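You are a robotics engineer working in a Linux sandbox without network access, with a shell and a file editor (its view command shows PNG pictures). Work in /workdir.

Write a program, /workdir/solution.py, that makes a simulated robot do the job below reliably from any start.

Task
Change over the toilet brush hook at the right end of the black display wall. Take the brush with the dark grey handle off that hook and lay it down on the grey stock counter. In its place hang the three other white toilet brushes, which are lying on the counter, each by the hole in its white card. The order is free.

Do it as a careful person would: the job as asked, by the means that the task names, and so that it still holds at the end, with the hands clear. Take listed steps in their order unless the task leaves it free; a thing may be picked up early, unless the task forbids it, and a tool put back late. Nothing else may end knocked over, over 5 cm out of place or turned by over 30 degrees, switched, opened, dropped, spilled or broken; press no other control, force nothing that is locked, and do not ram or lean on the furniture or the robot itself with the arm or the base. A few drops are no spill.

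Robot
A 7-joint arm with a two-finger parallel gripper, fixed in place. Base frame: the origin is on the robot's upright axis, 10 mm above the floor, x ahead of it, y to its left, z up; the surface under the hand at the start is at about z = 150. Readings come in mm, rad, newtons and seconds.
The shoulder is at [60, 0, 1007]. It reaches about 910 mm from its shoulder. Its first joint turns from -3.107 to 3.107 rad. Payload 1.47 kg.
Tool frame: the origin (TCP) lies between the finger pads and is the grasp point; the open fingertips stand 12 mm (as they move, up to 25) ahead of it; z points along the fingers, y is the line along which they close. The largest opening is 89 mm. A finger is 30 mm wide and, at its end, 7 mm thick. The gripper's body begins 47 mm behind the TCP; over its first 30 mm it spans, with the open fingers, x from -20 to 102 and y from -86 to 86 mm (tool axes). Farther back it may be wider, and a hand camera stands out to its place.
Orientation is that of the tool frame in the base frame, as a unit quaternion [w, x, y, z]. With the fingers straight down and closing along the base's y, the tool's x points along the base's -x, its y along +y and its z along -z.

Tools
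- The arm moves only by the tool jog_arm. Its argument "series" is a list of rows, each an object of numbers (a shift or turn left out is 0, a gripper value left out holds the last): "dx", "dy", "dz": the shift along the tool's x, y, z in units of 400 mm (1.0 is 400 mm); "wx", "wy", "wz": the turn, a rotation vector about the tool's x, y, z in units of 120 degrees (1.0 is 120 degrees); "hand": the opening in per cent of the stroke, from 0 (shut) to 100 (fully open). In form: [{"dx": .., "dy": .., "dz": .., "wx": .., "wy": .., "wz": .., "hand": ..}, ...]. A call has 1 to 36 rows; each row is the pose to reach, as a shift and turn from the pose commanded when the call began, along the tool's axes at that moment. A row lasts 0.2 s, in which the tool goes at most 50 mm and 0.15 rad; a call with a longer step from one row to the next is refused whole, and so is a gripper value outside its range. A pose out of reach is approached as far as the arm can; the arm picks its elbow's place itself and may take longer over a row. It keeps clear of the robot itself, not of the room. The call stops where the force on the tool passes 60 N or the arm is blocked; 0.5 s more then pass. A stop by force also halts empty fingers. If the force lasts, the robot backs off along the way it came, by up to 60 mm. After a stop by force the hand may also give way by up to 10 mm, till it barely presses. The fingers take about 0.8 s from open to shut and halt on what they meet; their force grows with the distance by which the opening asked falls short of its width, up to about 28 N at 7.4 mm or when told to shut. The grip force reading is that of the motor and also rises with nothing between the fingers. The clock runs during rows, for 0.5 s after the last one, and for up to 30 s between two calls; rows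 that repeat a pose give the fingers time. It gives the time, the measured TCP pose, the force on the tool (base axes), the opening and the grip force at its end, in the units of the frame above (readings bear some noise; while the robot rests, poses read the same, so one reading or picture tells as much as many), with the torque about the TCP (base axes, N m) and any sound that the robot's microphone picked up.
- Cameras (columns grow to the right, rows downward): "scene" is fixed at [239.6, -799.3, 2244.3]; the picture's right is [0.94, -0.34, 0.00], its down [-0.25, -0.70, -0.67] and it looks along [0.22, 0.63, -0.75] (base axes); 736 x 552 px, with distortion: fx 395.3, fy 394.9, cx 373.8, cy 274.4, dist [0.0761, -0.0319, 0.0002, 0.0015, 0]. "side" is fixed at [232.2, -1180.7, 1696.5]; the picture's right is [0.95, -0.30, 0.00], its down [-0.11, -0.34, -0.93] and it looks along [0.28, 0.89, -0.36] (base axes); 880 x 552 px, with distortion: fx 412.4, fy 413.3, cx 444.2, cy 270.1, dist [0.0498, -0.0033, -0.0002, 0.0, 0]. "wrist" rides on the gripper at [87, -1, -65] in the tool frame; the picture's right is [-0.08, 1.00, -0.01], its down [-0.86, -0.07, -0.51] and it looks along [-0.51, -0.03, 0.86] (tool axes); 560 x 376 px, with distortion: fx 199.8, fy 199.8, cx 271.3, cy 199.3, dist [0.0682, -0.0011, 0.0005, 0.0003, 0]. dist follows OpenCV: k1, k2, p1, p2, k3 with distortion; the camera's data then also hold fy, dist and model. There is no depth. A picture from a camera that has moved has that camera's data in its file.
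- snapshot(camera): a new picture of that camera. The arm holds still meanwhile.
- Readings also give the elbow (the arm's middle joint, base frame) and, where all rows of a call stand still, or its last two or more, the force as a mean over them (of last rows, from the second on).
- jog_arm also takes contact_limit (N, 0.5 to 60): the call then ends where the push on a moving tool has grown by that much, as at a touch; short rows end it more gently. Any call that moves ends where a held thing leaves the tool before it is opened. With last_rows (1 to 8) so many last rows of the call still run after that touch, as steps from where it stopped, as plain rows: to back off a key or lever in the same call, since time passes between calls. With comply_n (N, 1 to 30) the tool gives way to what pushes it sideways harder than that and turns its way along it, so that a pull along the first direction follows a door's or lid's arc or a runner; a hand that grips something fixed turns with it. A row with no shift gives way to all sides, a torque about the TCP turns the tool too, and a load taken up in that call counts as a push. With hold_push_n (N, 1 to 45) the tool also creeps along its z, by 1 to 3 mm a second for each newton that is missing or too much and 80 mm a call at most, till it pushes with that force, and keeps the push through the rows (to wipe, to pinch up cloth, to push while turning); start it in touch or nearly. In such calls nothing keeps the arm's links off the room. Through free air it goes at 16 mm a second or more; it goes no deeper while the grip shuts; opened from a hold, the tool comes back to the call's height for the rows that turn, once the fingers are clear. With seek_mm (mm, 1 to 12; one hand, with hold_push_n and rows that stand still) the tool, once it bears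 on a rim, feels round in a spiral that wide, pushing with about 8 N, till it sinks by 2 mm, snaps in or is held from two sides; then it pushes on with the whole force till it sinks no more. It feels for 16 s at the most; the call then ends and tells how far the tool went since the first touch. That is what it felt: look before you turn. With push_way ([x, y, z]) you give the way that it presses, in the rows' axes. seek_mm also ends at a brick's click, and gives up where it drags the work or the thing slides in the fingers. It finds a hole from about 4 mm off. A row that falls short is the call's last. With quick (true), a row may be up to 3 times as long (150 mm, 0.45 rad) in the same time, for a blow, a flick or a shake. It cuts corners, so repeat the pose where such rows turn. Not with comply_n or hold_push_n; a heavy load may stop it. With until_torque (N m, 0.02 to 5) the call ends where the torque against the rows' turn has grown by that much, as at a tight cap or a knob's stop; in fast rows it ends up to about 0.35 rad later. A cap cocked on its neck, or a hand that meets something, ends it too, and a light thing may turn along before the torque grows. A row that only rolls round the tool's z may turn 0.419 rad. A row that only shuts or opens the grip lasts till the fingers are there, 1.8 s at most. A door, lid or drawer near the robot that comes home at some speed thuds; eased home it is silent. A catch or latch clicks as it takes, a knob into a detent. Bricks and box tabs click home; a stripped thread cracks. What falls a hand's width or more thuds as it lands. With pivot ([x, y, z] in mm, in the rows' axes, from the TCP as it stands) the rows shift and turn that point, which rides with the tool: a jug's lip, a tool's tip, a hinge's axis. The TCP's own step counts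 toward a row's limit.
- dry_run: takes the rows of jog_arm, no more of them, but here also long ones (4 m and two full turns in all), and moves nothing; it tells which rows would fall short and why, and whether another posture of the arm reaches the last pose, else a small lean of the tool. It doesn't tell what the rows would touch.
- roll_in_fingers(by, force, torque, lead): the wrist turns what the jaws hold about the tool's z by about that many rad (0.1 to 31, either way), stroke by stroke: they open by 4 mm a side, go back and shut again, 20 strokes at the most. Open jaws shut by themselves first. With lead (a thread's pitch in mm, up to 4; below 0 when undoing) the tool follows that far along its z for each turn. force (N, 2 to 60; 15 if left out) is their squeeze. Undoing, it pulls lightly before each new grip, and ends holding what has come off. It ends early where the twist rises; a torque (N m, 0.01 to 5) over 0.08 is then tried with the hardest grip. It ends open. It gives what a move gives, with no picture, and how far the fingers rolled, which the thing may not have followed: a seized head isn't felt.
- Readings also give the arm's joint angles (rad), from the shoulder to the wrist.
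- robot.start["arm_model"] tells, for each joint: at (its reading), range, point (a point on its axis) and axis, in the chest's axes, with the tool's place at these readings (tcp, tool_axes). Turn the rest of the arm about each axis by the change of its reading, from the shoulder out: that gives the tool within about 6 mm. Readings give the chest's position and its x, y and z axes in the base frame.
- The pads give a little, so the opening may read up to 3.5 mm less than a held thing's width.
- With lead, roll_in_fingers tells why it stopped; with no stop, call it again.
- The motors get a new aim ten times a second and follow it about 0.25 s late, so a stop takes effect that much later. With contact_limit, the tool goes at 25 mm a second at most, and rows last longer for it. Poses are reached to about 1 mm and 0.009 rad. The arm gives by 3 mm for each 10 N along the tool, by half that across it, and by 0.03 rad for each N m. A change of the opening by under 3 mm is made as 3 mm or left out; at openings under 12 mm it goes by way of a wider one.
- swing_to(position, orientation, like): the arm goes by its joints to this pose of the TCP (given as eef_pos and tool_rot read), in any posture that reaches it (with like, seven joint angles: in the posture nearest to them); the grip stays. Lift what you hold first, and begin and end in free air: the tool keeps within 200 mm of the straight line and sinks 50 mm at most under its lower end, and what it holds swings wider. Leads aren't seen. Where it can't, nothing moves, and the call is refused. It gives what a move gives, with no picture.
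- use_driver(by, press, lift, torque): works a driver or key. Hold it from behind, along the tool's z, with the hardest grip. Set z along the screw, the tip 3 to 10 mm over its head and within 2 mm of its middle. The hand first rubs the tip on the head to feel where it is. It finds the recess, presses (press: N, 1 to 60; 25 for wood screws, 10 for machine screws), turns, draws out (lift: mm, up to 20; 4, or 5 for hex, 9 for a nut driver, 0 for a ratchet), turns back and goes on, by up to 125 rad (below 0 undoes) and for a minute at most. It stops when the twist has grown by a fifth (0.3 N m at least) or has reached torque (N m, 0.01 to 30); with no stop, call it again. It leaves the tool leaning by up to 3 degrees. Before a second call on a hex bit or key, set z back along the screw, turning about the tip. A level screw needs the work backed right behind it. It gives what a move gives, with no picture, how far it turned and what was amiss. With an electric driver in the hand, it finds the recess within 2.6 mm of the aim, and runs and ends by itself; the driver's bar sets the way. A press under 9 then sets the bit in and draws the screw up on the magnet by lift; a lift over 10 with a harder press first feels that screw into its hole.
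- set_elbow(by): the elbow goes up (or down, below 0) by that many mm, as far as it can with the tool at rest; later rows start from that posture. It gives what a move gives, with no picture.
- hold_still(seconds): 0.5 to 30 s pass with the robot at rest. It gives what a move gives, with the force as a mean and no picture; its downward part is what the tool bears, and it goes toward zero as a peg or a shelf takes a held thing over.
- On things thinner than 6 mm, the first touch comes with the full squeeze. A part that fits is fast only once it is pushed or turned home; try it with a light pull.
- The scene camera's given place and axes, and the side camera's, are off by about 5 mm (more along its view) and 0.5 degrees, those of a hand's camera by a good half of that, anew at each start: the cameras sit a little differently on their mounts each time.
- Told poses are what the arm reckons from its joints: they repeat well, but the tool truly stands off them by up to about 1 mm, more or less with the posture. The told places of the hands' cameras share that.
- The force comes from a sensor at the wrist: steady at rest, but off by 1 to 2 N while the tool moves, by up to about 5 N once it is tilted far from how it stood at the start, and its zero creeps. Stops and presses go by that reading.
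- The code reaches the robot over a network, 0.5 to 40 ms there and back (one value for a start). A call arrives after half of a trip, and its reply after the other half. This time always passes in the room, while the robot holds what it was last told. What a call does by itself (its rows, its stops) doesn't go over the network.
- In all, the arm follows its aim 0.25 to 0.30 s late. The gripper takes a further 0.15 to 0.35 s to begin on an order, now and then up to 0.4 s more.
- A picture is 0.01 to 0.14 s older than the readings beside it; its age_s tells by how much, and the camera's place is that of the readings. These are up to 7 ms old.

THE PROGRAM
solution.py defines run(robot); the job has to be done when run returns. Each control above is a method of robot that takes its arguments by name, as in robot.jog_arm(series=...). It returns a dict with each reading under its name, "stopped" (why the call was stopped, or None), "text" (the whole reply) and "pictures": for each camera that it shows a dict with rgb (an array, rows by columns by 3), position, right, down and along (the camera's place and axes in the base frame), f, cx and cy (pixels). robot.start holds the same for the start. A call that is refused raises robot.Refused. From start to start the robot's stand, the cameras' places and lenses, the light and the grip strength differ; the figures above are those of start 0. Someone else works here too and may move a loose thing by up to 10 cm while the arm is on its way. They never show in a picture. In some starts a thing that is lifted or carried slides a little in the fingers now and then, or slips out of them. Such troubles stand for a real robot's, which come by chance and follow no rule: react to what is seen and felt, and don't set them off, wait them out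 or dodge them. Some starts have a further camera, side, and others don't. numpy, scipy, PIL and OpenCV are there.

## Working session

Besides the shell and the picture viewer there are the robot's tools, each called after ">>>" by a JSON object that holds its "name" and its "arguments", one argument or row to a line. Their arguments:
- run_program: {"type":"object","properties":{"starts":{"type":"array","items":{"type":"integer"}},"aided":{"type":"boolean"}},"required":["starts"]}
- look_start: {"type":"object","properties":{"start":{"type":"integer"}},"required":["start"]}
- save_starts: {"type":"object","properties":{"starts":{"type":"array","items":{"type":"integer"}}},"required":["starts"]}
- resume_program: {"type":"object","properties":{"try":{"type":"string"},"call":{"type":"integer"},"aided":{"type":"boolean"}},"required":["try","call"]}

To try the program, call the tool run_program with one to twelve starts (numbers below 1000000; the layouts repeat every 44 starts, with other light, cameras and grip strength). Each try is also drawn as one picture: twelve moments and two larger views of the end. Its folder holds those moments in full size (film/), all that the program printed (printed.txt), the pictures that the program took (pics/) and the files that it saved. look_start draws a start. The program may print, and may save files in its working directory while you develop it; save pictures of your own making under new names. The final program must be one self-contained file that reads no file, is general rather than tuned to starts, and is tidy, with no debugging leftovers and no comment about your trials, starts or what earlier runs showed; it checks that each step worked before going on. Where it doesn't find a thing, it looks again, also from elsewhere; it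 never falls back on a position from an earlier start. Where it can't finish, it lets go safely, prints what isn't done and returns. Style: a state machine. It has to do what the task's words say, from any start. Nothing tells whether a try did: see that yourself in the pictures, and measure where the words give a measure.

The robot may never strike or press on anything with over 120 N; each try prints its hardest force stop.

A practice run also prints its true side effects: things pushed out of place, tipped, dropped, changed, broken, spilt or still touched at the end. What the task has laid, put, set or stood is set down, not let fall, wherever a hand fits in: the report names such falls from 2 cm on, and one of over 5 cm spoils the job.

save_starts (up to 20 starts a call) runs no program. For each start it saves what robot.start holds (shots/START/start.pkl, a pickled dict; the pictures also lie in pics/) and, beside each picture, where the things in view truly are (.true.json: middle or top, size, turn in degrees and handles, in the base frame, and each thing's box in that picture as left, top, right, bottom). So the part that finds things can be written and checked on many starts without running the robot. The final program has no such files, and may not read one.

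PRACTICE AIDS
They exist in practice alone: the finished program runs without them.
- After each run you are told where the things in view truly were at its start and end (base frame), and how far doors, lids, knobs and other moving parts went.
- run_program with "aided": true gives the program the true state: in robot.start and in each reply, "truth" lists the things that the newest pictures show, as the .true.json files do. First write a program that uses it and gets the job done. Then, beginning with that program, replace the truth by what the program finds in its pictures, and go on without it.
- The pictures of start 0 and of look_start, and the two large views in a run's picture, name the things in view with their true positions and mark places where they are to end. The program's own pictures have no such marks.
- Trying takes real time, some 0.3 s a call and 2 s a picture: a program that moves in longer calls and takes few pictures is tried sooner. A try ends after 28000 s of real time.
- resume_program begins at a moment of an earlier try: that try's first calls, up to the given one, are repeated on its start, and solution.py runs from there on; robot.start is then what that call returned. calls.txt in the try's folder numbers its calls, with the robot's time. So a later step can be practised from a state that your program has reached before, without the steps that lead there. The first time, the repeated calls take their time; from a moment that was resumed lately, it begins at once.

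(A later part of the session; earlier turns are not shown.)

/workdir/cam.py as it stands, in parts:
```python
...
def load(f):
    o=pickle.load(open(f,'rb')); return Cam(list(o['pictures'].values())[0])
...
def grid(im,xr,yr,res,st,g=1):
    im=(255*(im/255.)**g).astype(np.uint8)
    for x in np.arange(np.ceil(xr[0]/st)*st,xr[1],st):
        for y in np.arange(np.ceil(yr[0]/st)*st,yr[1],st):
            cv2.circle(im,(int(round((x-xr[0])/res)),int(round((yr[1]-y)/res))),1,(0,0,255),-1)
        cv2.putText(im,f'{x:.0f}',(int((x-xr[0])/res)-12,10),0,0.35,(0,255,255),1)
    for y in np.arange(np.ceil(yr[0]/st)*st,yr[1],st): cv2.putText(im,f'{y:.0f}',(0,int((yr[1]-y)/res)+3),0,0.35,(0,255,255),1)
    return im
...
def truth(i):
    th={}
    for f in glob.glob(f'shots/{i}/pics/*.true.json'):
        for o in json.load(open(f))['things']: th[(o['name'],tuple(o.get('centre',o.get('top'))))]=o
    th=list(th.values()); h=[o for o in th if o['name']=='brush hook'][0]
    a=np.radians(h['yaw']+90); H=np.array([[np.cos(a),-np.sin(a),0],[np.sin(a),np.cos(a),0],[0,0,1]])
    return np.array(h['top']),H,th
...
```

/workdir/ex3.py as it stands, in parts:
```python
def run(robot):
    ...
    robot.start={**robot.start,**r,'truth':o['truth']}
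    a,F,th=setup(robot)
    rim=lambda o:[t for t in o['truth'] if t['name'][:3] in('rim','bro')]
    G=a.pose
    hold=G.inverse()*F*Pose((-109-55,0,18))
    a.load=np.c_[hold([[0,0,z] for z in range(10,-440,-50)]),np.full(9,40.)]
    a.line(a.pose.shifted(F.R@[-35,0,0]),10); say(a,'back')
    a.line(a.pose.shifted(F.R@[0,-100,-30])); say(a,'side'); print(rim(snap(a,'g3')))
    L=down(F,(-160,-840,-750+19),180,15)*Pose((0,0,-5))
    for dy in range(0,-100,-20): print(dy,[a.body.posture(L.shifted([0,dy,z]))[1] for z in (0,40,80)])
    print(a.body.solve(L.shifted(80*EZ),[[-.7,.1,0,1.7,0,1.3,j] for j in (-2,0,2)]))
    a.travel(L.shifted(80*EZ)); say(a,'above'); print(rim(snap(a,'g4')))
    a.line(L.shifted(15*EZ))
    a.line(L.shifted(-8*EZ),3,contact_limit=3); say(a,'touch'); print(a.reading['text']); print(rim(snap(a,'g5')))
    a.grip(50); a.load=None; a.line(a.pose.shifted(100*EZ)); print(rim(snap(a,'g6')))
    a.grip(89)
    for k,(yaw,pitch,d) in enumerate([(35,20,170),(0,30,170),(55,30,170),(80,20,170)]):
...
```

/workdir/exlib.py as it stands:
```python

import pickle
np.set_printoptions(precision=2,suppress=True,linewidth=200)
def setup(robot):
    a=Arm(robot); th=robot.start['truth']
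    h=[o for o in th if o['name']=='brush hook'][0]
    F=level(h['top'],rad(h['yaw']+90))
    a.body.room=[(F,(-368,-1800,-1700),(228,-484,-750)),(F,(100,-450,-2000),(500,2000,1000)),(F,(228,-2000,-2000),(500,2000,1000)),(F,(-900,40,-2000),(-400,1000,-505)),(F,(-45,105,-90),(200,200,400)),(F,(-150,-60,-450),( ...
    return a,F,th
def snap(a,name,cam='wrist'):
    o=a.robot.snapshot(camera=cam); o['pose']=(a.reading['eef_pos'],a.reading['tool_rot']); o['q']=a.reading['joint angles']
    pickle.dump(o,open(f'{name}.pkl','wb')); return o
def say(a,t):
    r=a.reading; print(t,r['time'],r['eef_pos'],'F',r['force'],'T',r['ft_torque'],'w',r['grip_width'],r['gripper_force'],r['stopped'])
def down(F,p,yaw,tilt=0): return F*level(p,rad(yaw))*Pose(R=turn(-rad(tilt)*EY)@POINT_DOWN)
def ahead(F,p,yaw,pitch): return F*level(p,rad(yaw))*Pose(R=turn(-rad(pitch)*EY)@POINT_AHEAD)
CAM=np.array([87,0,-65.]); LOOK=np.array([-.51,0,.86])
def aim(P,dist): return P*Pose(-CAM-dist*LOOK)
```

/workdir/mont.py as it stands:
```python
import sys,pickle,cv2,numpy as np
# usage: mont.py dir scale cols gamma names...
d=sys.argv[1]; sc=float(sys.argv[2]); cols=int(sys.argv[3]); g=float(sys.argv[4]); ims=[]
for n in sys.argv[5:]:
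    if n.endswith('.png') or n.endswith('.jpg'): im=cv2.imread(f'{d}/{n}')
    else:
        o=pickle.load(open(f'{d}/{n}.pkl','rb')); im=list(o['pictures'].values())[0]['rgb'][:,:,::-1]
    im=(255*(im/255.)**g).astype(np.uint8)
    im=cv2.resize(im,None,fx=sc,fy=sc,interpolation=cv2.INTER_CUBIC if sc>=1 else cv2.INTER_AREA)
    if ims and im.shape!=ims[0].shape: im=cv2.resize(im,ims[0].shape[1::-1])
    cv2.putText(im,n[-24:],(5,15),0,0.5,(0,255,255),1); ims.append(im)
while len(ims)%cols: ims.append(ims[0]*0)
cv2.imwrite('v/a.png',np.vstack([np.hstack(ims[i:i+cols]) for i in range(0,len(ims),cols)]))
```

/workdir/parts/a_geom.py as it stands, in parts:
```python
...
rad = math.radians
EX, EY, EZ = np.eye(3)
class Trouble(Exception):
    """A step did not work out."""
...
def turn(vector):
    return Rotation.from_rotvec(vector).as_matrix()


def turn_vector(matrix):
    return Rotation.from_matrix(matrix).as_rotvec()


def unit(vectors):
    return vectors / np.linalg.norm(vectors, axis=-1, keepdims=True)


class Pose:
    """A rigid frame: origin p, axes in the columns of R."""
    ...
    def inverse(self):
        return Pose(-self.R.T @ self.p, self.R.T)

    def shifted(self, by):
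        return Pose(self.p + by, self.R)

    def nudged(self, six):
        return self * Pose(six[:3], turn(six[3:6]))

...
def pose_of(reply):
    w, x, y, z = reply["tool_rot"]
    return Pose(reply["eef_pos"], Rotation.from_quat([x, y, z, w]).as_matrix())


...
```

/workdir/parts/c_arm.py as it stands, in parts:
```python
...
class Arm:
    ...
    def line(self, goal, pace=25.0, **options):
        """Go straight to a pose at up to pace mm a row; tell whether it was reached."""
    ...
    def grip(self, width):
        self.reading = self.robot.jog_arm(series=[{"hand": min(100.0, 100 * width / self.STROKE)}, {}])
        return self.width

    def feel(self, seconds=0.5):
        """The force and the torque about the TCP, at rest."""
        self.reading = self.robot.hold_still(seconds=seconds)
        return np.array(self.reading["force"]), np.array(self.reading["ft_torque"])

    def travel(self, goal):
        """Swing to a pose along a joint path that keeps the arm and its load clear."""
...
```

>>> {"name": "resume_program", "arguments": {
  "try": "runs/006_start28",
  "call": 38,
  "aided": true
}}

```text
start 28: the program crashed; ended at 62 s after 5 calls; force stops 0; side effects: rim brush is still touched; picture: runs/007_start28/film.png
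truly, at the start (base frame, mm): rim brush middle [496.0, 325.0, 1458.0], turned -90.0 degrees; orange-handled curved toilet brush middle [493.0, -383.0, 924.0], turned 90.0 degrees; brush hook top [605.0, 341.0, 1661.0], turned -90.0 degrees; orange-handled curved toilet brush middle [560.0, -212.0, 923.0], turned 90.0 degrees; brown-handled curved toilet brush middle [433.0, -291.0, 922.0], turned -90.0 degrees
truly, at the end (base frame, mm): rim brush middle [406.0, 220.0, 1446.0], turned -90.0 degrees; orange-handled curved toilet brush middle [493.0, -383.0, 924.0], turned 90.0 degrees; brush hook top [605.0, 341.0, 1661.0], turned -90.0 degrees; orange-handled curved toilet brush middle [560.0, -212.0, 923.0], turned 90.0 degrees; brown-handled curved toilet brush middle [433.0, -291.0, 922.0], turned -90.0 degrees; brush ticket holder middle [479.0, 348.0, 1755.0], turned to 0.0 degrees (shut 0.0, open 80.0); boxed squeegee middle [576.0, 494.0, 1756.0], turned -90.0 degrees; boxed squeegee middle [617.0, 497.0, 1756.0], turned -90.0 degrees
truly, parts that move: light switch rocker turns from -7 (shut) to 7 (open) degrees: 7 at the start, 7 to 7 on the way, 7 at the end; top stock counter drawer slides from 0 (shut) to 475 (open) mm: 0 at the start, 0 to 0 on the way, 0 at the end; second stock counter drawer slides from 0 (shut) to 475 (open) mm: 0 at the start, 0 to 0 on the way, 0 at the end; brush ticket holder turns from 0 (shut) to 80 (open) degrees: 0 at the start, 0 to 0 on the way, 0 at the end; squeegee ticket holder turns from 0 (shut) to 120 (open) degrees: 0 at the start, 0 to 0 on the way, 0 at the end; mop ticket holder turns from 0 (shut) to 120 (open) degrees: 0 at the start, 0 to 0 on the way, 0 at the end
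dict_keys(['stopped', 'text', 'time', 'eef_pos', 'tool_rot', 'force', 'ft_torque', 'grip_width', 'gripper_force', 'joint angles', 'elbow', "joints allow a turn about the tool's z of", 'chest position', 'chest axes', 'truth', 'pictures', 'arm_model'])
back 60.2 [401.4, 339.9, 1502.6] F [-0.3, -0.2, -1.5] T [-0.01, 0.04, -0.18] w 20.8 27.7 None
side 61.9 [401.5, 239.7, 1473.3] F [-0.3, -0.1, -1.3] T [0.0, 0.07, -0.19] w 20.8 27.9 None
[{'name': 'rim brush', 'centre': [406.0, 220.0, 1446.0], 'size': [90.0, 37.0, 485.0], 'yaw': -90.0, 'tilt': 0, 'foot_top_z': [1203.0, 1689.0]}, {'name': 'brown-handled curved toilet brush', 'centre': [433.0, -291.0, 922.0], 'size': [90.0, 26.0, 467.0], 'yaw': -90.0, 'tilt': 90, 'foot_top_z': [906.0, 939.0]}]
0 [0.3967797177988681, 2.3011346508982546, inf]
-20 [2.6680879239903916, inf, inf]
-40 [inf, inf, inf]
-60 [inf, inf, inf]
-80 [inf, inf, inf]
[]
Traceback (most recent call last):
  File "solution.py", line 324, in run
    a.travel(L.shifted(80*EZ)); say(a,'above'); print(rim(snap(a,'g4')))
    ~~~~~~~~^^^^^^^^^^^^^^^^^^
  File "solution.py", line 247, in travel
    raise Trouble("a pose is out of reach")
<run_path>.Trouble: a pose is out of reach
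```

```bash
cd /workdir; sed -i 's/L=down(F,(-160,-840,-750+19),180,15)/L=down(F,(-70,-830,-750+19),0,15)/; /for dy in range/d; /a.body.solve/d' ex3.py; cat parts/a_geom.py parts/b_kin.py parts/c_arm.py exlib.py ex3.py > solution.py
```

```text
(no output)
```

>>> {"name": "resume_program", "arguments": {
  "try": "runs/006_start28",
  "call": 38,
  "aided": true
}}

```text
start 28: the program crashed; ended at 117 s after 42 calls; force stops 0; side effects: brush on the floor; picture: runs/008_start28/film.png
truly, at the start (base frame, mm): rim brush middle [496.0, 325.0, 1458.0], turned -90.0 degrees; orange-handled curved toilet brush middle [493.0, -383.0, 924.0], turned 90.0 degrees; brush hook top [605.0, 341.0, 1661.0], turned -90.0 degrees; orange-handled curved toilet brush middle [560.0, -212.0, 923.0], turned 90.0 degrees; brown-handled curved toilet brush middle [433.0, -291.0, 922.0], turned -90.0 degrees
truly, at the end (base frame, mm): rim brush middle [507.0, -511.0, 926.0], turned -90.0 degrees; orange-handled curved toilet brush middle [493.0, -383.0, 924.0], turned 90.0 degrees; brush hook top [605.0, 341.0, 1661.0], turned -90.0 degrees; orange-handled curved toilet brush middle [560.0, -196.0, 923.0], turned 90.0 degrees; brown-handled curved toilet brush middle [-508.0, 221.0, 270.0], turned -139.0 degrees
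truly, parts that move: brush ticket holder turns from 0 (shut) to 80 (open) degrees: 0 at the start, 0 to 0 on the way, 0 at the end; mop ticket holder turns from 0 (shut) to 120 (open) degrees: 0 at the start, 0 to 0 on the way, 0 at the end; squeegee ticket holder turns from 0 (shut) to 120 (open) degrees: 0 at the start, 0 to 0 on the way, 0 at the end; top stock counter drawer slides from 0 (shut) to 475 (open) mm: 0 at the start, 0 to 0 on the way, 0 at the end; light switch rocker turns from -7 (shut) to 7 (open) degrees: 7 at the start, 7 to 7 on the way, 7 at the end; second stock counter drawer slides from 0 (shut) to 475 (open) mm: 0 at the start, 0 to 0 on the way, 0 at the end; second squeegee ticket holder turns from 0 (shut) to 120 (open) degrees: 0 at the start, 0 to 0 on the way, 0 at the end
87  1.3   1.63] 0.93 [49. 68.]
  swing 3.2 s dq 1.43 qerr 0.07 perr [-0.   0.1  0.3] None
  swing 1.2 s dq 0.47 qerr 0.05 perr [ 0.6  1.3 -0.9] None
VIA [ 1.19 -0.95 -0.46  1.88 -0.47  0.53 -0.36] 1.26 [66. 33.]
  swing 3.7 s dq 2.0 qerr 0.7 perr [0.6 0.1 0.1] None
  swing 3.8 s dq 2.73 qerr 0.01 perr [-0.4 -0.5 -0. ] None
VIA [ 0.01 -0.45 -0.11  2.03  1.74  1.12 -1.65] 0.65 [34. 45.]
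  swing 2.3 s dq 0.55 qerr 0.0 perr [-0.5  0.7  0.3] None
  swing 2.1 s dq 0.53 qerr 0.02 perr [ 0.2 -0.4 -0.2] None
VIA [-0.41 -0.17 -0.02  1.41  0.8   1.48  0.77] 0.37 [ 45. 100.]
  swing 3.3 s dq 2.17 qerr 0.11 perr [ 0.7 -0.3 -0.6] None
  swing 2.8 s dq 1.84 qerr 0.02 perr [-0.2 -0.4 -0.1] None
at 109.0 [411.0, -284.5, 946.1] F [0.7, -1.7, 9.3] T [0.29, -0.02, 0.01] w 50.0 0.9 None
closed 110.8 [410.4, -281.7, 940.6] F [-0.2, -0.2, 1.5] T [0.02, 0.0, -0.01] w 20.5 28.2 None
lifted 113.0 [411.3, -281.5, 1059.4] F [0.4, 0.1, -1.9] T [-0.01, 0.16, 0.0] w 20.5 27.6 None
[{'name': 'rim brush', 'centre': [507.0, -511.0, 926.0], 'size': [90.0, 37.0, 485.0], 'yaw': -90.0, 'tilt': 89, 'foot_top_z': [900.0, 953.0]}, {'name': 'brown-handled curved toilet brush', 'centre': [431.0, -287.0, 1028.0], 'size': [90.0, 26.0, 467.0], 'yaw': -91.0, 'tilt': 69, 'foot_top_z': [930.0, 1127.0]}]
VIA [-0.65 -0.28 -1.5   1.39 -1.4   2.46  1.24] 2.22 [89. -5.]
  swing 2.6 s dq 0.72 qerr 0.09 perr [ 1.3 -0.8 -0.2] None
  swing 1.8 s dq 0.72 qerr 0.11 perr [  8.8 -32.   -0.7] the held thing left the tool; the commanded pose is now the measured one
Traceback (most recent call last):
  File "solution.py", line 339, in run
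    a.travel(ahead(F,(-250,0,-165),0,15)); say(a,'front'); snap(a,'p5'); o=snap(a,'s1','side'); print(rim(o))
    ~~~~~~~~^^^^^^^^^^^^^^^^^^^^^^^^^^^^^
  File "solution.py", line 252, in travel
    self._swing(begin, finish, goal if finish is end else None)
    ~~~~~~~~~~~^^^^^^^^^^^^^^^^^^^^^^^^^^^^^^^^^^^^^^^^^^^^^^^^
  File "solution.py", line 283, in _swing
    self._swing((begin + end) / 2, end, goal)
    ~~~~~~~~~~~^^^^^^^^^^^^^^^^^^^^^^^^^^^^^^
  File "solution.py", line 291, in _swing
    raise Trouble(f"a swing was stopped: {self.reading['stopped']}")
<run_path>.Trouble: a swing was stopped: the held thing left the tool; the commanded pose is now the measured one
```

```bash
cd /workdir; grep -v swing runs/008_start28/printed.txt | head -30 | cut -c1-250; python3 mont.py runs/008_start28 0.9 3 0.8 g4 g5 g6 k0 k1 k2 k3 p0 p1 p2 p3 p4
```

```text
dict_keys(['stopped', 'text', 'time', 'eef_pos', 'tool_rot', 'force', 'ft_torque', 'grip_width', 'gripper_force', 'joint angles', 'elbow', "joints allow a turn about the tool's z of", 'chest position', 'chest axes', 'truth', 'pictures', 'arm_model'])
back 60.2 [401.4, 339.9, 1502.6] F [-0.3, -0.2, -1.5] T [-0.01, 0.04, -0.18] w 20.8 27.7 None
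side 61.9 [401.5, 239.7, 1473.3] F [-0.3, -0.1, -1.3] T [0.0, 0.07, -0.19] w 20.8 27.9 None
[{'name': 'rim brush', 'centre': [406.0, 220.0, 1446.0], 'size': [90.0, 37.0, 485.0], 'yaw': -90.0, 'tilt': 0, 'foot_top_z': [1203.0, 1689.0]}, {'name': 'brown-handled curved toilet brush', 'centre': [433.0, -291.0, 922.0], 'size': [90.0, 26.0, 467.0
VIA [ 0.18 -0.35 -0.21  1.64 -0.79  1.61  0.53] 0.65 [24. 59.]
above 66.8 [534.0, -489.5, 1014.5] F [0.1, -0.5, -1.3] T [0.07, -0.13, 0.01] w 20.8 27.9 None
[{'name': 'rim brush', 'centre': [506.0, -509.0, 1006.0], 'size': [90.0, 37.0, 485.0], 'yaw': -90.0, 'tilt': 84, 'foot_top_z': [962.0, 1049.0]}, {'name': 'brown-handled curved toilet brush', 'centre': [433.0, -291.0, 922.0], 'size': [90.0, 26.0, 467.
touch 69.9 [533.5, -488.8, 938.7] F [-0.1, -0.3, 1.0] T [0.06, 0.08, 0.02] w 20.8 27.9 stopped in row 7: the force on the tool changed by as much as was asked; the commanded pose now lies on the row's line, as far along as the tool got
time: 69.9
eef_pos: [533.5, -488.8, 938.7]
tool_rot: [0.001, 0.991, 0.001, 0.131]
force: [-0.1, -0.3, 1.0]
ft_torque: [0.06, 0.08, 0.02]
grip_width: 20.8
gripper_force: 27.9
joint angles: [-0.86, 0.628, 0.0, 1.3, 0.227, 1.049, -0.958]
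elbow: [200.1, -163.0, 1212.8]
joints allow a turn about the tool's z of: [4.189, -2.269]
chest position: [-0.1, 0.0, 1006.9]
chest axes: [[1.0, 0.0, 0.0], [0.0, 1.0, 0.0], [0.0, 0.0, 1.0]]
stopped in row 7: the force on the tool changed by as much as was asked; the commanded pose now lies on the row's line, as far along as the tool got
[{'name': 'rim brush', 'centre': [506.0, -509.0, 933.0], 'size': [90.0, 37.0, 485.0], 'yaw': -90.0, 'tilt': 87, 'foot_top_z': [901.0, 965.0]}, {'name': 'brown-handled curved toilet brush', 'centre': [433.0, -291.0, 922.0], 'size': [90.0, 26.0, 467.0]
[{'name': 'rim brush', 'centre': [507.0, -511.0, 926.0], 'size': [90.0, 37.0, 485.0], 'yaw': -90.0, 'tilt': 89, 'foot_top_z': [900.0, 953.0]}, {'name': 'brown-handled curved toilet brush', 'centre': [433.0, -291.0, 922.0], 'size': [90.0, 26.0, 467.0]
VIA [ 0.8  -0.74 -0.43  1.59 -1.08  1.02  0.28] 0.66 [100.  49.]
VIA [ 0.9  -0.74 -0.14  1.67 -1.87  1.3   1.63] 0.93 [49. 68.]
VIA [ 1.19 -0.95 -0.46  1.88 -0.47  0.53 -0.36] 1.26 [66. 33.]
VIA [ 0.01 -0.45 -0.11  2.03  1.74  1.12 -1.65] 0.65 [34. 45.]
VIA [-0.41 -0.17 -0.02  1.41  0.8   1.48  0.77] 0.37 [ 45. 100.]
at 109.0 [411.0, -284.5, 946.1] F [0.7, -1.7, 9.3] T [0.29, -0.02, 0.01] w 50.0 0.9 None
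closed 110.8 [410.4, -281.7, 940.6] F [-0.2, -0.2, 1.5] T [0.02, 0.0, -0.01] w 20.5 28.2 None
```

View /workdir/v/a.png

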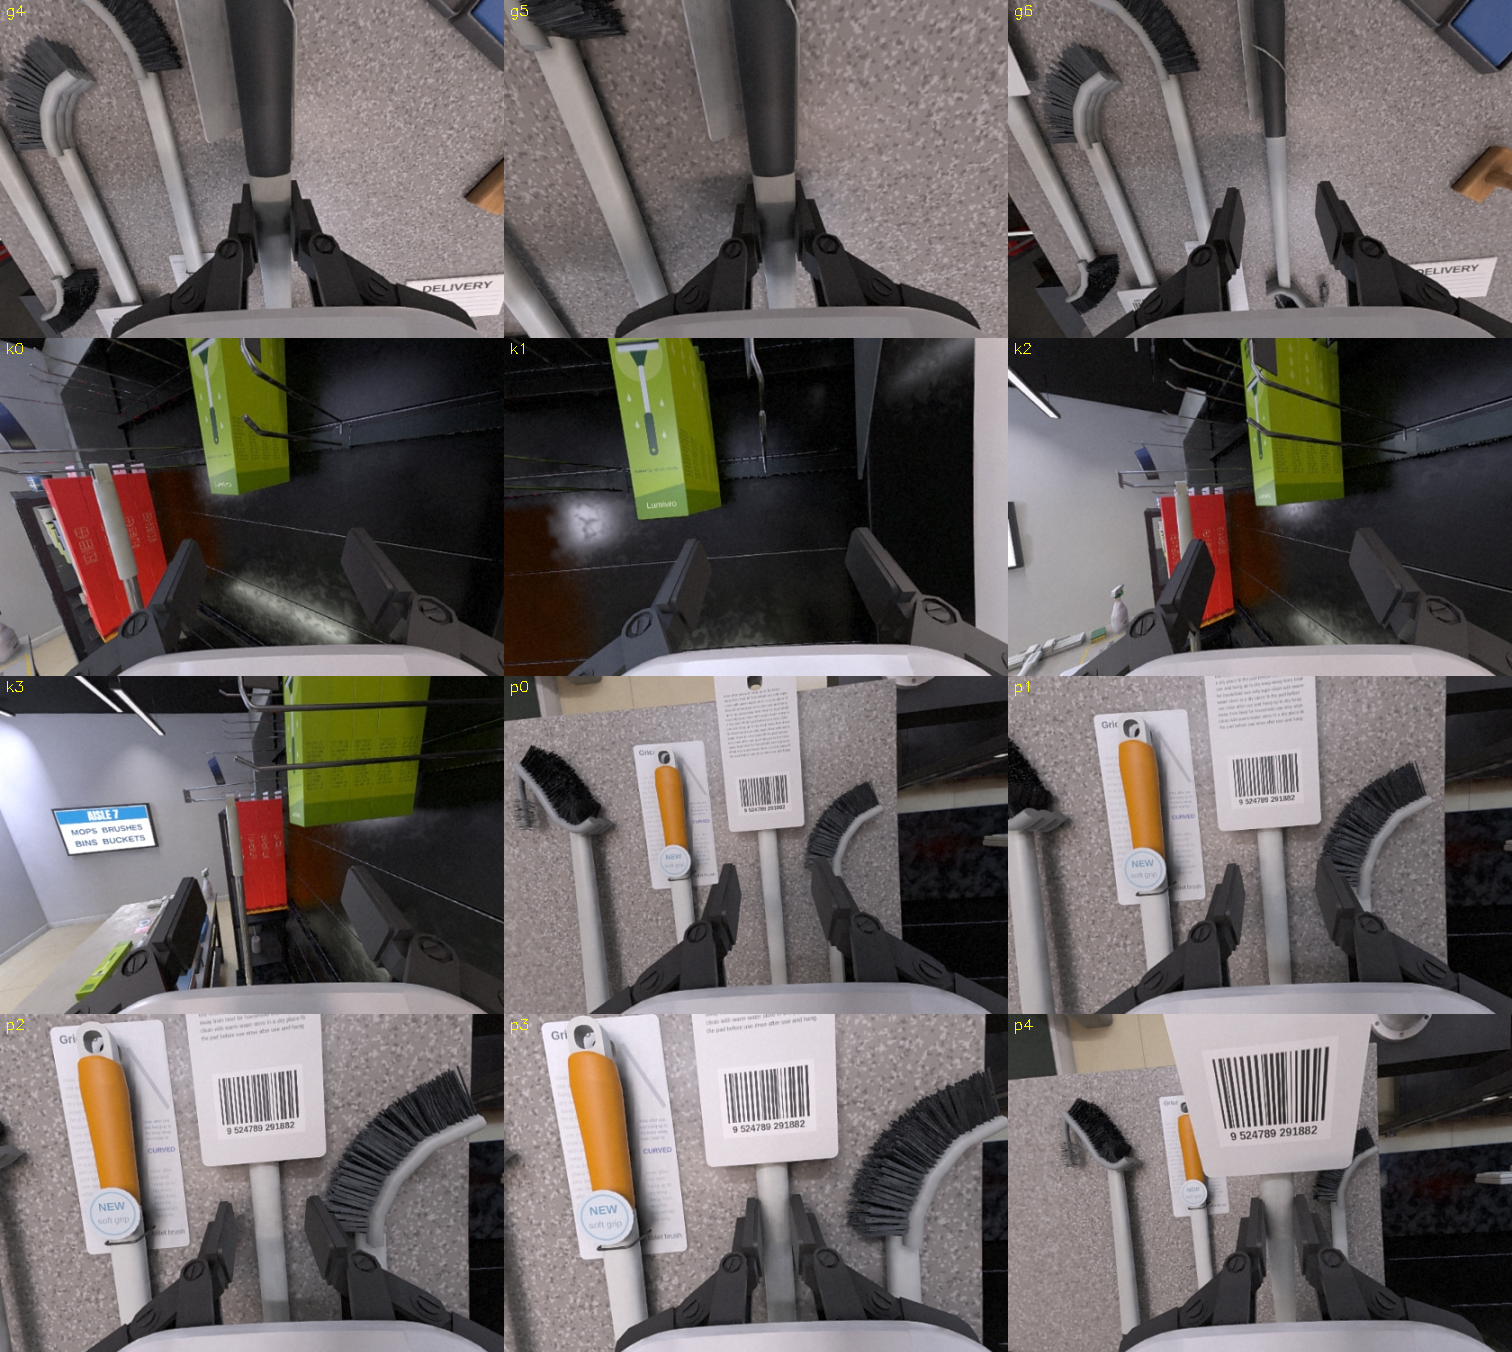

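```bash
cd /workdir; tail -22 runs/008_start28/calls.txt | head -14; cat > ex4.py <<'E'
def run(robot):
    r=robot.hold_still(seconds=0.5)
    robot.start={**robot.start,**r,'truth':[{'name':'brush hook','top':[605,341,1661],'yaw':-90}]}
    a,F,th=setup(robot)
    def rim(o): return [(t['centre'],t['yaw'],t['tilt'],t['foot_top_z']) for t in o['truth'] if t['name'][:3] in('bro',)]
    a.grip(38)
    k=0
    for s,tilt in (125,0),(125,40),(100,40),(85,40),(85,20),(85,0),(65,0),(65,40):
        G=down(F,(-245+s,-623,-750),180,tilt); G=G.shifted((2+24*math.cos(rad(tilt))+15*math.sin(rad(tilt)))*EZ)
        h=G.p[2]-F((0,0,-738))[2]; G=G.shifted(F.R@[h*math.tan(rad(tilt)),0,0]*(0.6))
        a.travel(G.shifted(60*EZ)); a.line(G,10); f0,t0=a.feel(2); print('==',s,tilt,f0,rim(snap(a,f'a{k}')))
        a.grip(0); say(a,'closed')
        a.line(G.shifted(80*EZ),15); print(rim(snap(a,f'b{k}'))); f,t=a.feel(5); print(f-f0,t-t0,a.width,rim(snap(a,f'c{k}')))
        a.line(G,8); a.grip(38); a.line(G.shifted(60*EZ)); k+=1
E
cat parts/a_geom.py parts/b_kin.py parts/c_arm.py exlib.py ex4.py > solution.py
```

```text
59 85.8 s swing_to
60 85.9 s snapshot
61 89.5 s swing_to
62 93.3 s swing_to
63 93.3 s snapshot
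64 95.6 s swing_to
65 97.7 s swing_to
66 97.7 s snapshot
67 100.0 s jog_arm
68 103.3 s swing_to
69 106.1 s swing_to
70 106.1 s snapshot
71 107.0 s jog_arm
72 107.1 s snapshot
```

>>> {"name": "resume_program", "arguments": {
  "try": "runs/008_start28",
  "call": 69,
  "aided": true
}}

```text
start 28: the program ran to its end; ended at 266 s after 98 calls; force stops 0; side effects: none; picture: runs/009_start28/film.png
truly, at the start (base frame, mm): rim brush middle [496.0, 325.0, 1458.0], turned -90.0 degrees; orange-handled curved toilet brush middle [493.0, -383.0, 924.0], turned 90.0 degrees; brush hook top [605.0, 341.0, 1661.0], turned -90.0 degrees; orange-handled curved toilet brush middle [560.0, -212.0, 923.0], turned 90.0 degrees; brown-handled curved toilet brush middle [433.0, -291.0, 922.0], turned -90.0 degrees
truly, at the end (base frame, mm): rim brush middle [506.0, -517.0, 926.0], turned -92.0 degrees; orange-handled curved toilet brush middle [493.0, -383.0, 924.0], turned 90.0 degrees; brush hook top [605.0, 341.0, 1661.0], turned -90.0 degrees; orange-handled curved toilet brush middle [560.0, -212.0, 923.0], turned 90.0 degrees; brown-handled curved toilet brush middle [435.0, -287.0, 922.0], turned -90.0 degrees; top stock counter drawer middle [467.0, -401.0, 780.0], slid to 0.0 (shut 0.0, open 475.0); second stock counter drawer middle [467.0, -401.0, 637.0], slid to 0.0 (shut 0.0, open 475.0)
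truly, parts that move: brush ticket holder turns from 0 (shut) to 80 (open) degrees: 0 at the start, 0 to 0 on the way, 0 at the end; mop ticket holder turns from 0 (shut) to 120 (open) degrees: 0 at the start, 0 to 0 on the way, 0 at the end; squeegee ticket holder turns from 0 (shut) to 120 (open) degrees: 0 at the start, 0 to 0 on the way, 0 at the end; top stock counter drawer slides from 0 (shut) to 475 (open) mm: 0 at the start, 0 to 0 on the way, 0 at the end; light switch rocker turns from -7 (shut) to 7 (open) degrees: 7 at the start, 7 to 7 on the way, 7 at the end; second stock counter drawer slides from 0 (shut) to 475 (open) mm: 0 at the start, 0 to 0 on the way, 0 at the end; second squeegee ticket holder turns from 0 (shut) to 120 (open) degrees: 0 at the start, 0 to 0 on the way, 0 at the end
.6] T [-0.01, -0.04, -0.02] w 18.9 27.9 None
[([433.0, -288.0, 1003.0], -90.0, 91, [987.0, 1020.0])]
[ 0.   0.3 -2.3] [-0.03 -0.02  0.03] 18.9 [([433.0, -287.0, 1004.0], -90.0, 91, [987.0, 1020.0])]
  swing 1.0 s dq 0.31 qerr 0.02 perr [-0.4  0.7  0.2] None
== 100 40 [ 0.5 -0.1  1. ] [([433.0, -287.0, 922.0], -90.0, 90, [906.0, 939.0])]
closed 154.9 [469.1, -282.0, 940.6] F [0.5, -0.3, 0.8] T [0.02, -0.02, -0.03] w 19.2 27.9 None
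[([433.0, -288.0, 1003.0], -90.0, 90, [989.0, 1017.0])]
[-0.2  0.2 -2.4] [-0.02  0.02  0.  ] 19.2 [([433.0, -288.0, 1003.0], -90.0, 90, [989.0, 1018.0])]
  swing 0.9 s dq 0.11 qerr 0.05 perr [0.5 0.2 0.1] None
== 85 40 [0.6 0.4 1. ] [([434.0, -287.0, 922.0], -90.0, 90, [906.0, 939.0])]
closed 174.5 [453.8, -281.5, 941.0] F [0.2, 0.2, 0.7] T [-0.04, -0.01, -0.02] w 19.7 28.2 None
[([434.0, -287.0, 1002.0], -90.0, 90, [987.0, 1018.0])]
[-0.4 -0.5 -2.4] [ 0.04  0.02 -0.05] 19.7 [([434.0, -288.0, 1003.0], -90.0, 90, [988.0, 1018.0])]
  swing 1.2 s dq 0.43 qerr 0.0 perr [ 0.4  0.3 -0.4] None
== 85 20 [-0.1  0.1  0.7] [([435.0, -287.0, 922.0], -90.0, 90, [906.0, 939.0])]
closed 194.2 [448.6, -281.9, 941.2] F [-0.1, 0.1, 1.1] T [0.03, -0.02, -0.06] w 19.7 27.8 None
[([434.0, -287.0, 1002.0], -90.0, 90, [987.0, 1018.0])]
[ 0.2  0.  -2.2] [0.   0.09 0.  ] 19.7 [([434.0, -287.0, 1002.0], -90.0, 90, [987.0, 1017.0])]
  swing 1.2 s dq 0.4 qerr 0.08 perr [0.1 0.3 0.1] None
== 85 0 [ 0.1 -0.2  1.1] [([435.0, -287.0, 922.0], -90.0, 90, [906.0, 939.0])]
closed 214.0 [445.2, -282.2, 937.1] F [0.5, 0.2, 1.3] T [0.01, 0.02, 0.03] w 19.7 28.7 None
[([434.0, -288.0, 1002.0], -90.0, 90, [986.0, 1018.0])]
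[ 0.   0.2 -2.2] [-0.02  0.05  0.  ] 19.7 [([434.0, -288.0, 1002.0], -90.0, 90, [987.0, 1018.0])]
  swing 0.8 s dq 0.12 qerr 0.11 perr [-0.6  0.1  0.6] None
== 65 0 [ 0.  -0.2  0.8] [([435.0, -287.0, 922.0], -90.0, 90, [906.0, 939.0])]
closed 233.6 [425.6, -281.7, 936.5] F [0.0, 0.0, 0.9] T [0.03, -0.05, 0.06] w 20.0 28.3 None
[([434.0, -287.0, 1003.0], -90.0, 91, [987.0, 1020.0])]
[-0.1  0.3 -2.4] [-0.04  0.09  0.  ] 20.0 [([434.0, -287.0, 1003.0], -90.0, 91, [985.0, 1021.0])]
  swing 1.6 s dq 0.78 qerr 0.03 perr [0.1 0.4 0.2] None
== 65 40 [ 0.  -0.2  1. ] [([434.0, -287.0, 922.0], -90.0, 90, [906.0, 939.0])]
closed 254.0 [433.4, -281.9, 940.9] F [0.5, 0.0, 1.0] T [0.0, -0.02, -0.04] w 20.0 28.1 None
[([434.0, -288.0, 999.0], -90.0, 73, [919.0, 1080.0])]
[ 0.3  0.3 -2.1] [-0.03  0.09  0.03] 20.0 [([434.0, -288.0, 998.0], -90.0, 71, [909.0, 1087.0])]
```

```bash
cd /workdir; d=$(ls -d runs/* | tail -1); grep -v -e swing -e closed $d/printed.txt | head -12| cut -c1-200; python3 mont.py $d 0.68 4 0.9 c0 c1 c2 c3 c4 c5 c6 c7
```

```text
== 125 0 [ 0.1 -0.1  0.6] [([433.0, -291.0, 922.0], -90.0, 90, [906.0, 939.0])]
[([432.0, -288.0, 1003.0], -90.0, 91, [987.0, 1020.0])]
[-0.1  0.1 -2.4] [-0.01 -0.03  0.  ] 18.9 [([433.0, -288.0, 1003.0], -90.0, 91, [986.0, 1019.0])]
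== 125 40 [ 0.2 -0.2  0.8] [([433.0, -287.0, 922.0], -90.0, 90, [906.0, 939.0])]
[([433.0, -288.0, 1003.0], -90.0, 91, [987.0, 1020.0])]
[ 0.   0.3 -2.3] [-0.03 -0.02  0.03] 18.9 [([433.0, -287.0, 1004.0], -90.0, 91, [987.0, 1020.0])]
== 100 40 [ 0.5 -0.1  1. ] [([433.0, -287.0, 922.0], -90.0, 90, [906.0, 939.0])]
[([433.0, -288.0, 1003.0], -90.0, 90, [989.0, 1017.0])]
[-0.2  0.2 -2.4] [-0.02  0.02  0.  ] 19.2 [([433.0, -288.0, 1003.0], -90.0, 90, [989.0, 1018.0])]
== 85 40 [0.6 0.4 1. ] [([434.0, -287.0, 922.0], -90.0, 90, [906.0, 939.0])]
[([434.0, -287.0, 1002.0], -90.0, 90, [987.0, 1018.0])]
[-0.4 -0.5 -2.4] [ 0.04  0.02 -0.05] 19.7 [([434.0, -288.0, 1003.0], -90.0, 90, [988.0, 1018.0])]
```

View /workdir/v/a.png

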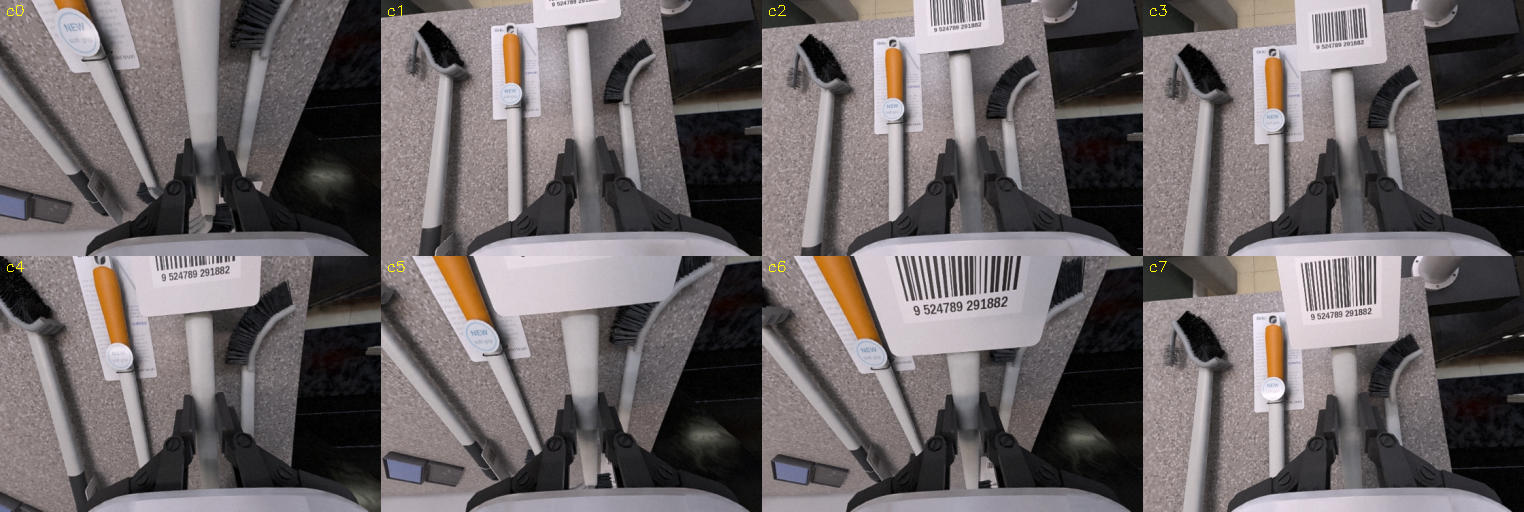

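```bash
cd /workdir
cat > parts/d_view.py <<'E'


# ---------------------------------------------------------------- pictures

class View:
    """One picture with its camera. fix corrects the told pose, in the camera's own axes."""

    def __init__(self, picture, fix=None, tool=None, opening=0.0):
        self.rgb = np.asarray(picture["rgb"]).astype(np.float32)
        self.grey = self.rgb.mean(axis=2)
        axes = np.array([picture["right"], picture["down"], picture["along"]], float).T
        self.told = Pose(picture["position"], turn(turn_vector(axes)))
        self.pose = self.told * (fix or Pose())
        self.focal = np.array([picture["f"], picture.get("fy", picture["f"])], float)
        self.centre = np.array([picture["cx"], picture["cy"]], float)
        self.dist = np.array(picture.get("dist", np.zeros(5)), float)
        self.tool = tool
        self.open = np.pad(np.ones(np.array(self.grey.shape) - 4, np.float32), 2)
        if tool is not None:
            self._mask_gripper(opening / 2)

    def _mask_gripper(self, half):
        tip = fingertip_reach(2 * half) + 4
        parts = [[(x, y, z) for x in (-40, 42) for y in (-62, 62) for z in (-55, -42)]]
        for side in (-1, 1):
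            pad = [(x, side * y, tip - 40) for x in (-19, 19) for y in (half - 3, half + 22)]
            parts.append(pad + [(x, side * y, tip) for x in (-19, 19) for y in (half - 3, half + 13)])
            parts.append(pad + [(x, side * y, -48) for x in (-22, 22) for y in (12, half + 55)])
        for corners in parts:
            outline = self.project(self.tool(corners)).clip(-3000, 3000).astype(np.int32)
            cv2.fillConvexPoly(self.open, cv2.convexHull(outline), 0)

    def project(self, points):
        local = (points - self.pose.p) @ self.pose.R
        depth = np.maximum(local[..., 2], 0.45 * np.hypot(local[..., 0], local[..., 1]) + 1e-6)
        x, y = local[..., 0] / depth, local[..., 1] / depth
        k1, k2, p1, p2, k3 = self.dist
        r2 = x * x + y * y
        radial = 1 + r2 * (k1 + r2 * (k2 + r2 * k3))
        bent = np.stack([x * radial + 2 * p1 * x * y + p2 * (r2 + 2 * x * x),
                         y * radial + p1 * (r2 + 2 * y * y) + 2 * p2 * x * y], axis=-1)
        return bent * self.focal + self.centre

    def rays(self, pixels):
        K = np.array([[self.focal[0], 0, self.centre[0]], [0, self.focal[1], self.centre[1]], [0, 0, 1]])
        flat = cv2.undistortPoints(np.asarray(pixels, float).reshape(-1, 1, 2), K, self.dist)[:, 0]
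        return unit(np.c_[flat, np.ones(len(flat))]) @ self.pose.R.T

    def read(self, image, points):
        """The image's values at a 2-D array of world points, and which of them are in sight."""
        pixels = self.project(points)
        return sample(image, pixels), sample(self.open, pixels) > 0.99


def fingertip_reach(opening):
    """How far the fingertips stand ahead of the TCP."""
    return 25 - 13 * (opening / 89) ** 2.5


def sample(image, pixels):
    pixels = pixels.astype(np.float32)
    return cv2.remap(image, pixels[..., 0], pixels[..., 1], cv2.INTER_LINEAR, borderMode=cv2.BORDER_REPLICATE)


def blur(image, sigma):
    return cv2.GaussianBlur(image, (0, 0), sigma)


def peak_shift(left, middle, right):
    """The offset of a parabola's top from the middle one of three samples."""
    return np.clip(0.5 * (right - left) / np.maximum(2 * middle - left - right, 1e-9), -0.5, 0.5)


def floor_plan(centre, half, cell):
    """A level square of points round centre: rows run along y, columns along x."""
    steps = np.arange(-half, half + cell, cell)
    return centre + steps[None, :, None] * EX + steps[:, None, None] * EY


def grain(view, plan):
    """The fine texture that a view shows on a plane, with plain edges held down."""
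    grey, seen = view.read(view.grey, plan)
    fine = blur(grey, 0.8) - blur(grey, 3)
    return fine / np.sqrt(blur(fine * fine, 3) + 0.3) * seen, seen


def calibrate(views, centre):
    """The hand camera's correction and the counter's height, from its grain in several views."""
    unknown = np.zeros(7 + 6 * len(views))
    spread = np.r_[[3] * 3, [0.006] * 3, 20, np.tile([0.35] * 3 + [0.0008] * 3, len(views))]

    def on_counter(values, index, rays):
        values = values * spread
        pose = views[index].told.nudged(values[7 + 6 * index:]).nudged(values)
        rays = rays @ pose.R.T
        return pose.p[:2] + rays[:, :2] * ((centre[2] + values[6] - pose.p[2]) / rays[:, 2:])

    def misfit(values):
        return np.concatenate([(on_counter(values, i, a) - on_counter(values, j, b)).ravel()
                               for i, j, a, b in pairs])

    for search in (24, 5):
        plan = floor_plan(centre + unknown[6] * spread[6] * EZ, 400, 1.25)
        pairs = match_grain(views, plan, search)
        if sum(len(pair[2]) for pair in pairs) < 40:
            raise Trouble("the counter's top is not seen well enough")
        for scale in (8, 3, 1, 0.6):
            weights = 1 / np.hypot(scale, misfit(unknown)) / 1.5
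            unknown = optimize.least_squares(lambda v: np.r_[misfit(v) * weights, v], unknown, max_nfev=5).x
        fix = Pose().nudged(unknown * spread)
        for view in views:
            view.pose = view.told * fix
    print("calib", (unknown * spread)[:3].round(2), np.degrees((unknown * spread)[3:6]).round(2), "h", round(centre[2] + unknown[6] * spread[6], 2), "n", [len(p[2]) for p in pairs], "res", np.median(np.abs(misfit(unknown))).round(2), "arm", np.abs(unknown[7:]).max().round(1))  #DBG
    return fix, centre[2] + unknown[6] * spread[6]


def match_grain(views, plan, search, half=16):
    """For each pair of views, the rays (camera axes) to patches of a plane that both show."""
    grains = [grain(view, plan) for view in views]
    whole = [ndimage.minimum_filter(seen, 2 * half + 9) for _, seen in grains]
    cell = plan[0, 1, 0] - plan[0, 0, 0]
    spots = range(half + search, len(plan) - half - search, 24)
    pairs = []
    for i, j in zip(*np.triu_indices(len(views), 1)):
        first, second = [], []
        for row, col in ((r, c) for r in spots for c in spots if whole[i][r, c] and whole[j][r, c]):
            wide = half + search
            score = cv2.matchTemplate(grains[j][0][row - wide:row + wide, col - wide:col + wide],
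                                      grains[i][0][row - half:row + half, col - half:col + half],
                                      cv2.TM_CCOEFF_NORMED)
            r, c = np.unravel_index(score.argmax(), score.shape)
            if score[r, c] > 0.45 and 0 < min(r, c) and max(r, c) < 2 * search \
                    and (score > 0.7 * score[r, c]).sum() < 14:
                shift = (c - search + peak_shift(*score[r, c - 1:c + 2]),
                         r - search + peak_shift(*score[r - 1:r + 2, c]), 0)
                first.append(plan[row, col])
                second.append(plan[row, col] + cell * np.array(shift))
        if first:
            pairs.append((i, j, views[i].pose.inverse()(first), views[j].pose.inverse()(second)))
    return pairs
E
cat > dev.py <<'E'
import glob,pickle,time,sys,os
for f in sorted(glob.glob('/workdir/parts/*.py')): exec(compile(open(f).read(),f,'exec'))
from cam import truth,start,grid
np.set_printoptions(precision=2,suppress=True,linewidth=200)
def lv(f,fix=None,opening=89):
    o=pickle.load(open(f,'rb')); n,p=list(o['pictures'].items())[0]
    T=pose_of({'eef_pos':o['pose'][0],'tool_rot':o['pose'][1]})
    if 'fix' in o and fix is None: fix=Pose(*o['fix'])
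    v=View(p,fix,T,o.get('opening',opening)) if n=='wrist' else View(p)
    v.truth=o.get('truth'); return v
def orth(v,P,xr,yr,res,st=10,g=1):
    xs=np.arange(xr[0],xr[1],res); ys=np.arange(yr[1],yr[0],-res)
    uv=v.project(P(xs[None,:,None]*EX+ys[:,None,None]*EY)).astype(np.float32)
    return grid(cv2.remap(v.rgb,uv[...,0],uv[...,1],cv2.INTER_CUBIC)[:,:,::-1].clip(0,255).copy(),xr,yr,res,st,g)
E
python3 - <<'E'
exec(open('dev.py').read())
O,H,th=truth(28); F=Pose(O,H)
for names in ['c0 c1 c2 c3','c0 c1 c3','c1 c2 c3 c4','c0 c1 c2 c3 c4']:
    vs=[lv(f'runs/006_start28/{n}.pkl') for n in names.split()]
    t=time.time(); fix,h=calibrate(vs,F((-110,-635,-742))); print(time.time()-t)
pickle.dump((fix.p,fix.R),open('fix28.pkl','wb'))
ims=[(v.rgb[:,:,::-1]*(0.6+0.4*v.open[...,None])+np.array([0,0,60])*(1-v.open[...,None])).astype(np.uint8) for v in (vs[1],lv('runs/009_start28/c2.pkl',fix,19),lv('runs/008_start28/p1.pkl',fix,50))]
cv2.imwrite('v/a.png',np.hstack(ims))
E
```

```text
calib [ 2.76 -1.01 -1.19] [-0.31 -0.21  0.36] h 910.71 n [126, 85, 92, 123, 145, 48] res 0.12 arm 1.5
1.0345430374145508
calib [ 2.82 -1.01 -0.58] [-0.27 -0.21  0.35] h 911.25 n [130, 93, 144] res 0.1 arm 0.9
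0.5798561573028564
calib [ 2.59 -1.09 -2.21] [-0.31 -0.18  0.34] h 909.45 n [122, 150, 27, 48, 49, 17] res 0.12 arm 1.3
0.8540174961090088
calib [ 2.58 -1.11 -2.78] [-0.3  -0.19  0.35] h 909.99 n [123, 83, 88, 17, 122, 150, 27, 48, 49, 17] res 0.13 arm 1.3
1.5109548568725586
```

View /workdir/v/a.png

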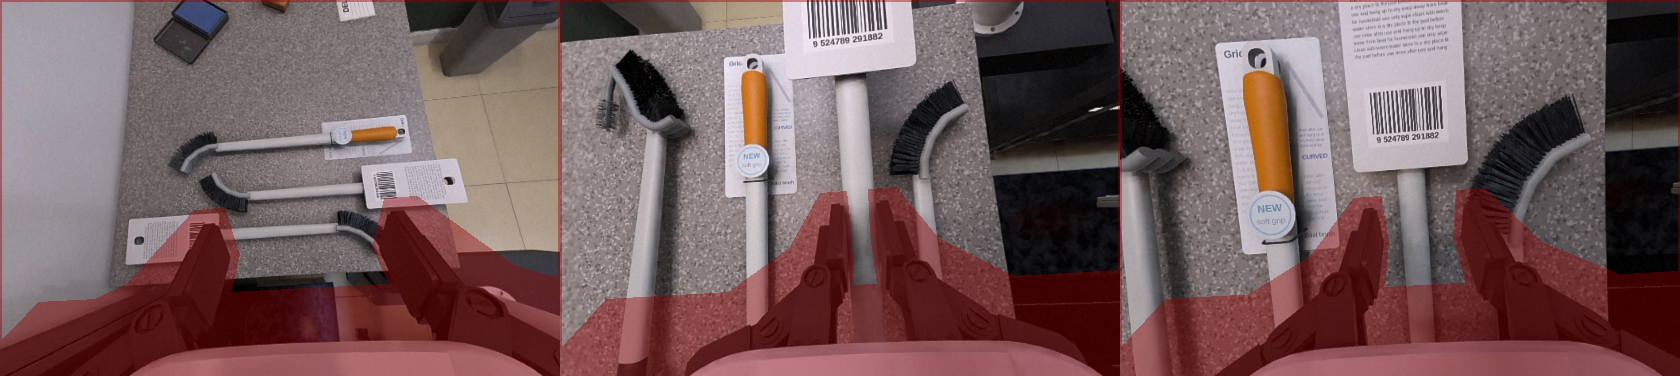

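```bash
cd /workdir; sed -i 's/for x in (-40, 42) for y in (-62, 62) for z in (-55, -42)/for x in (-20, 31) for y in (-62, 62) for z in (-60, -45)/' parts/d_view.py; python3 - <<'E'
exec(open('dev.py').read())
O,H,th=truth(28); F=Pose(O,H); fix=Pose(*pickle.load(open('fix28.pkl','rb')))
vs=[lv('runs/006_start28/c4.pkl',fix),lv('runs/006_start28/c1.pkl',fix),lv('runs/008_start28/p0.pkl',fix),lv('runs/008_start28/p3.pkl',fix)]
rows=[]
for z,x0,y0 in (-749.5,-345,-724),(-733,-345,-724),(-725,-410,-626):
    rows.append(np.hstack([orth(v,F*Pose((x0,y0,z)),(-10,60),(-45,45),.19,10,1.3) for v in vs]))
cv2.imwrite('v/a.png',np.vstack(rows))
for v in vs: print(F.inverse()(v.pose.p))
E
```

```text
[-301.85 -661.08 -518.08]
[-118.74 -562.59 -369.87]
[-235.8  -624.66 -538.57]
[-235.61 -623.95 -618.38]
```

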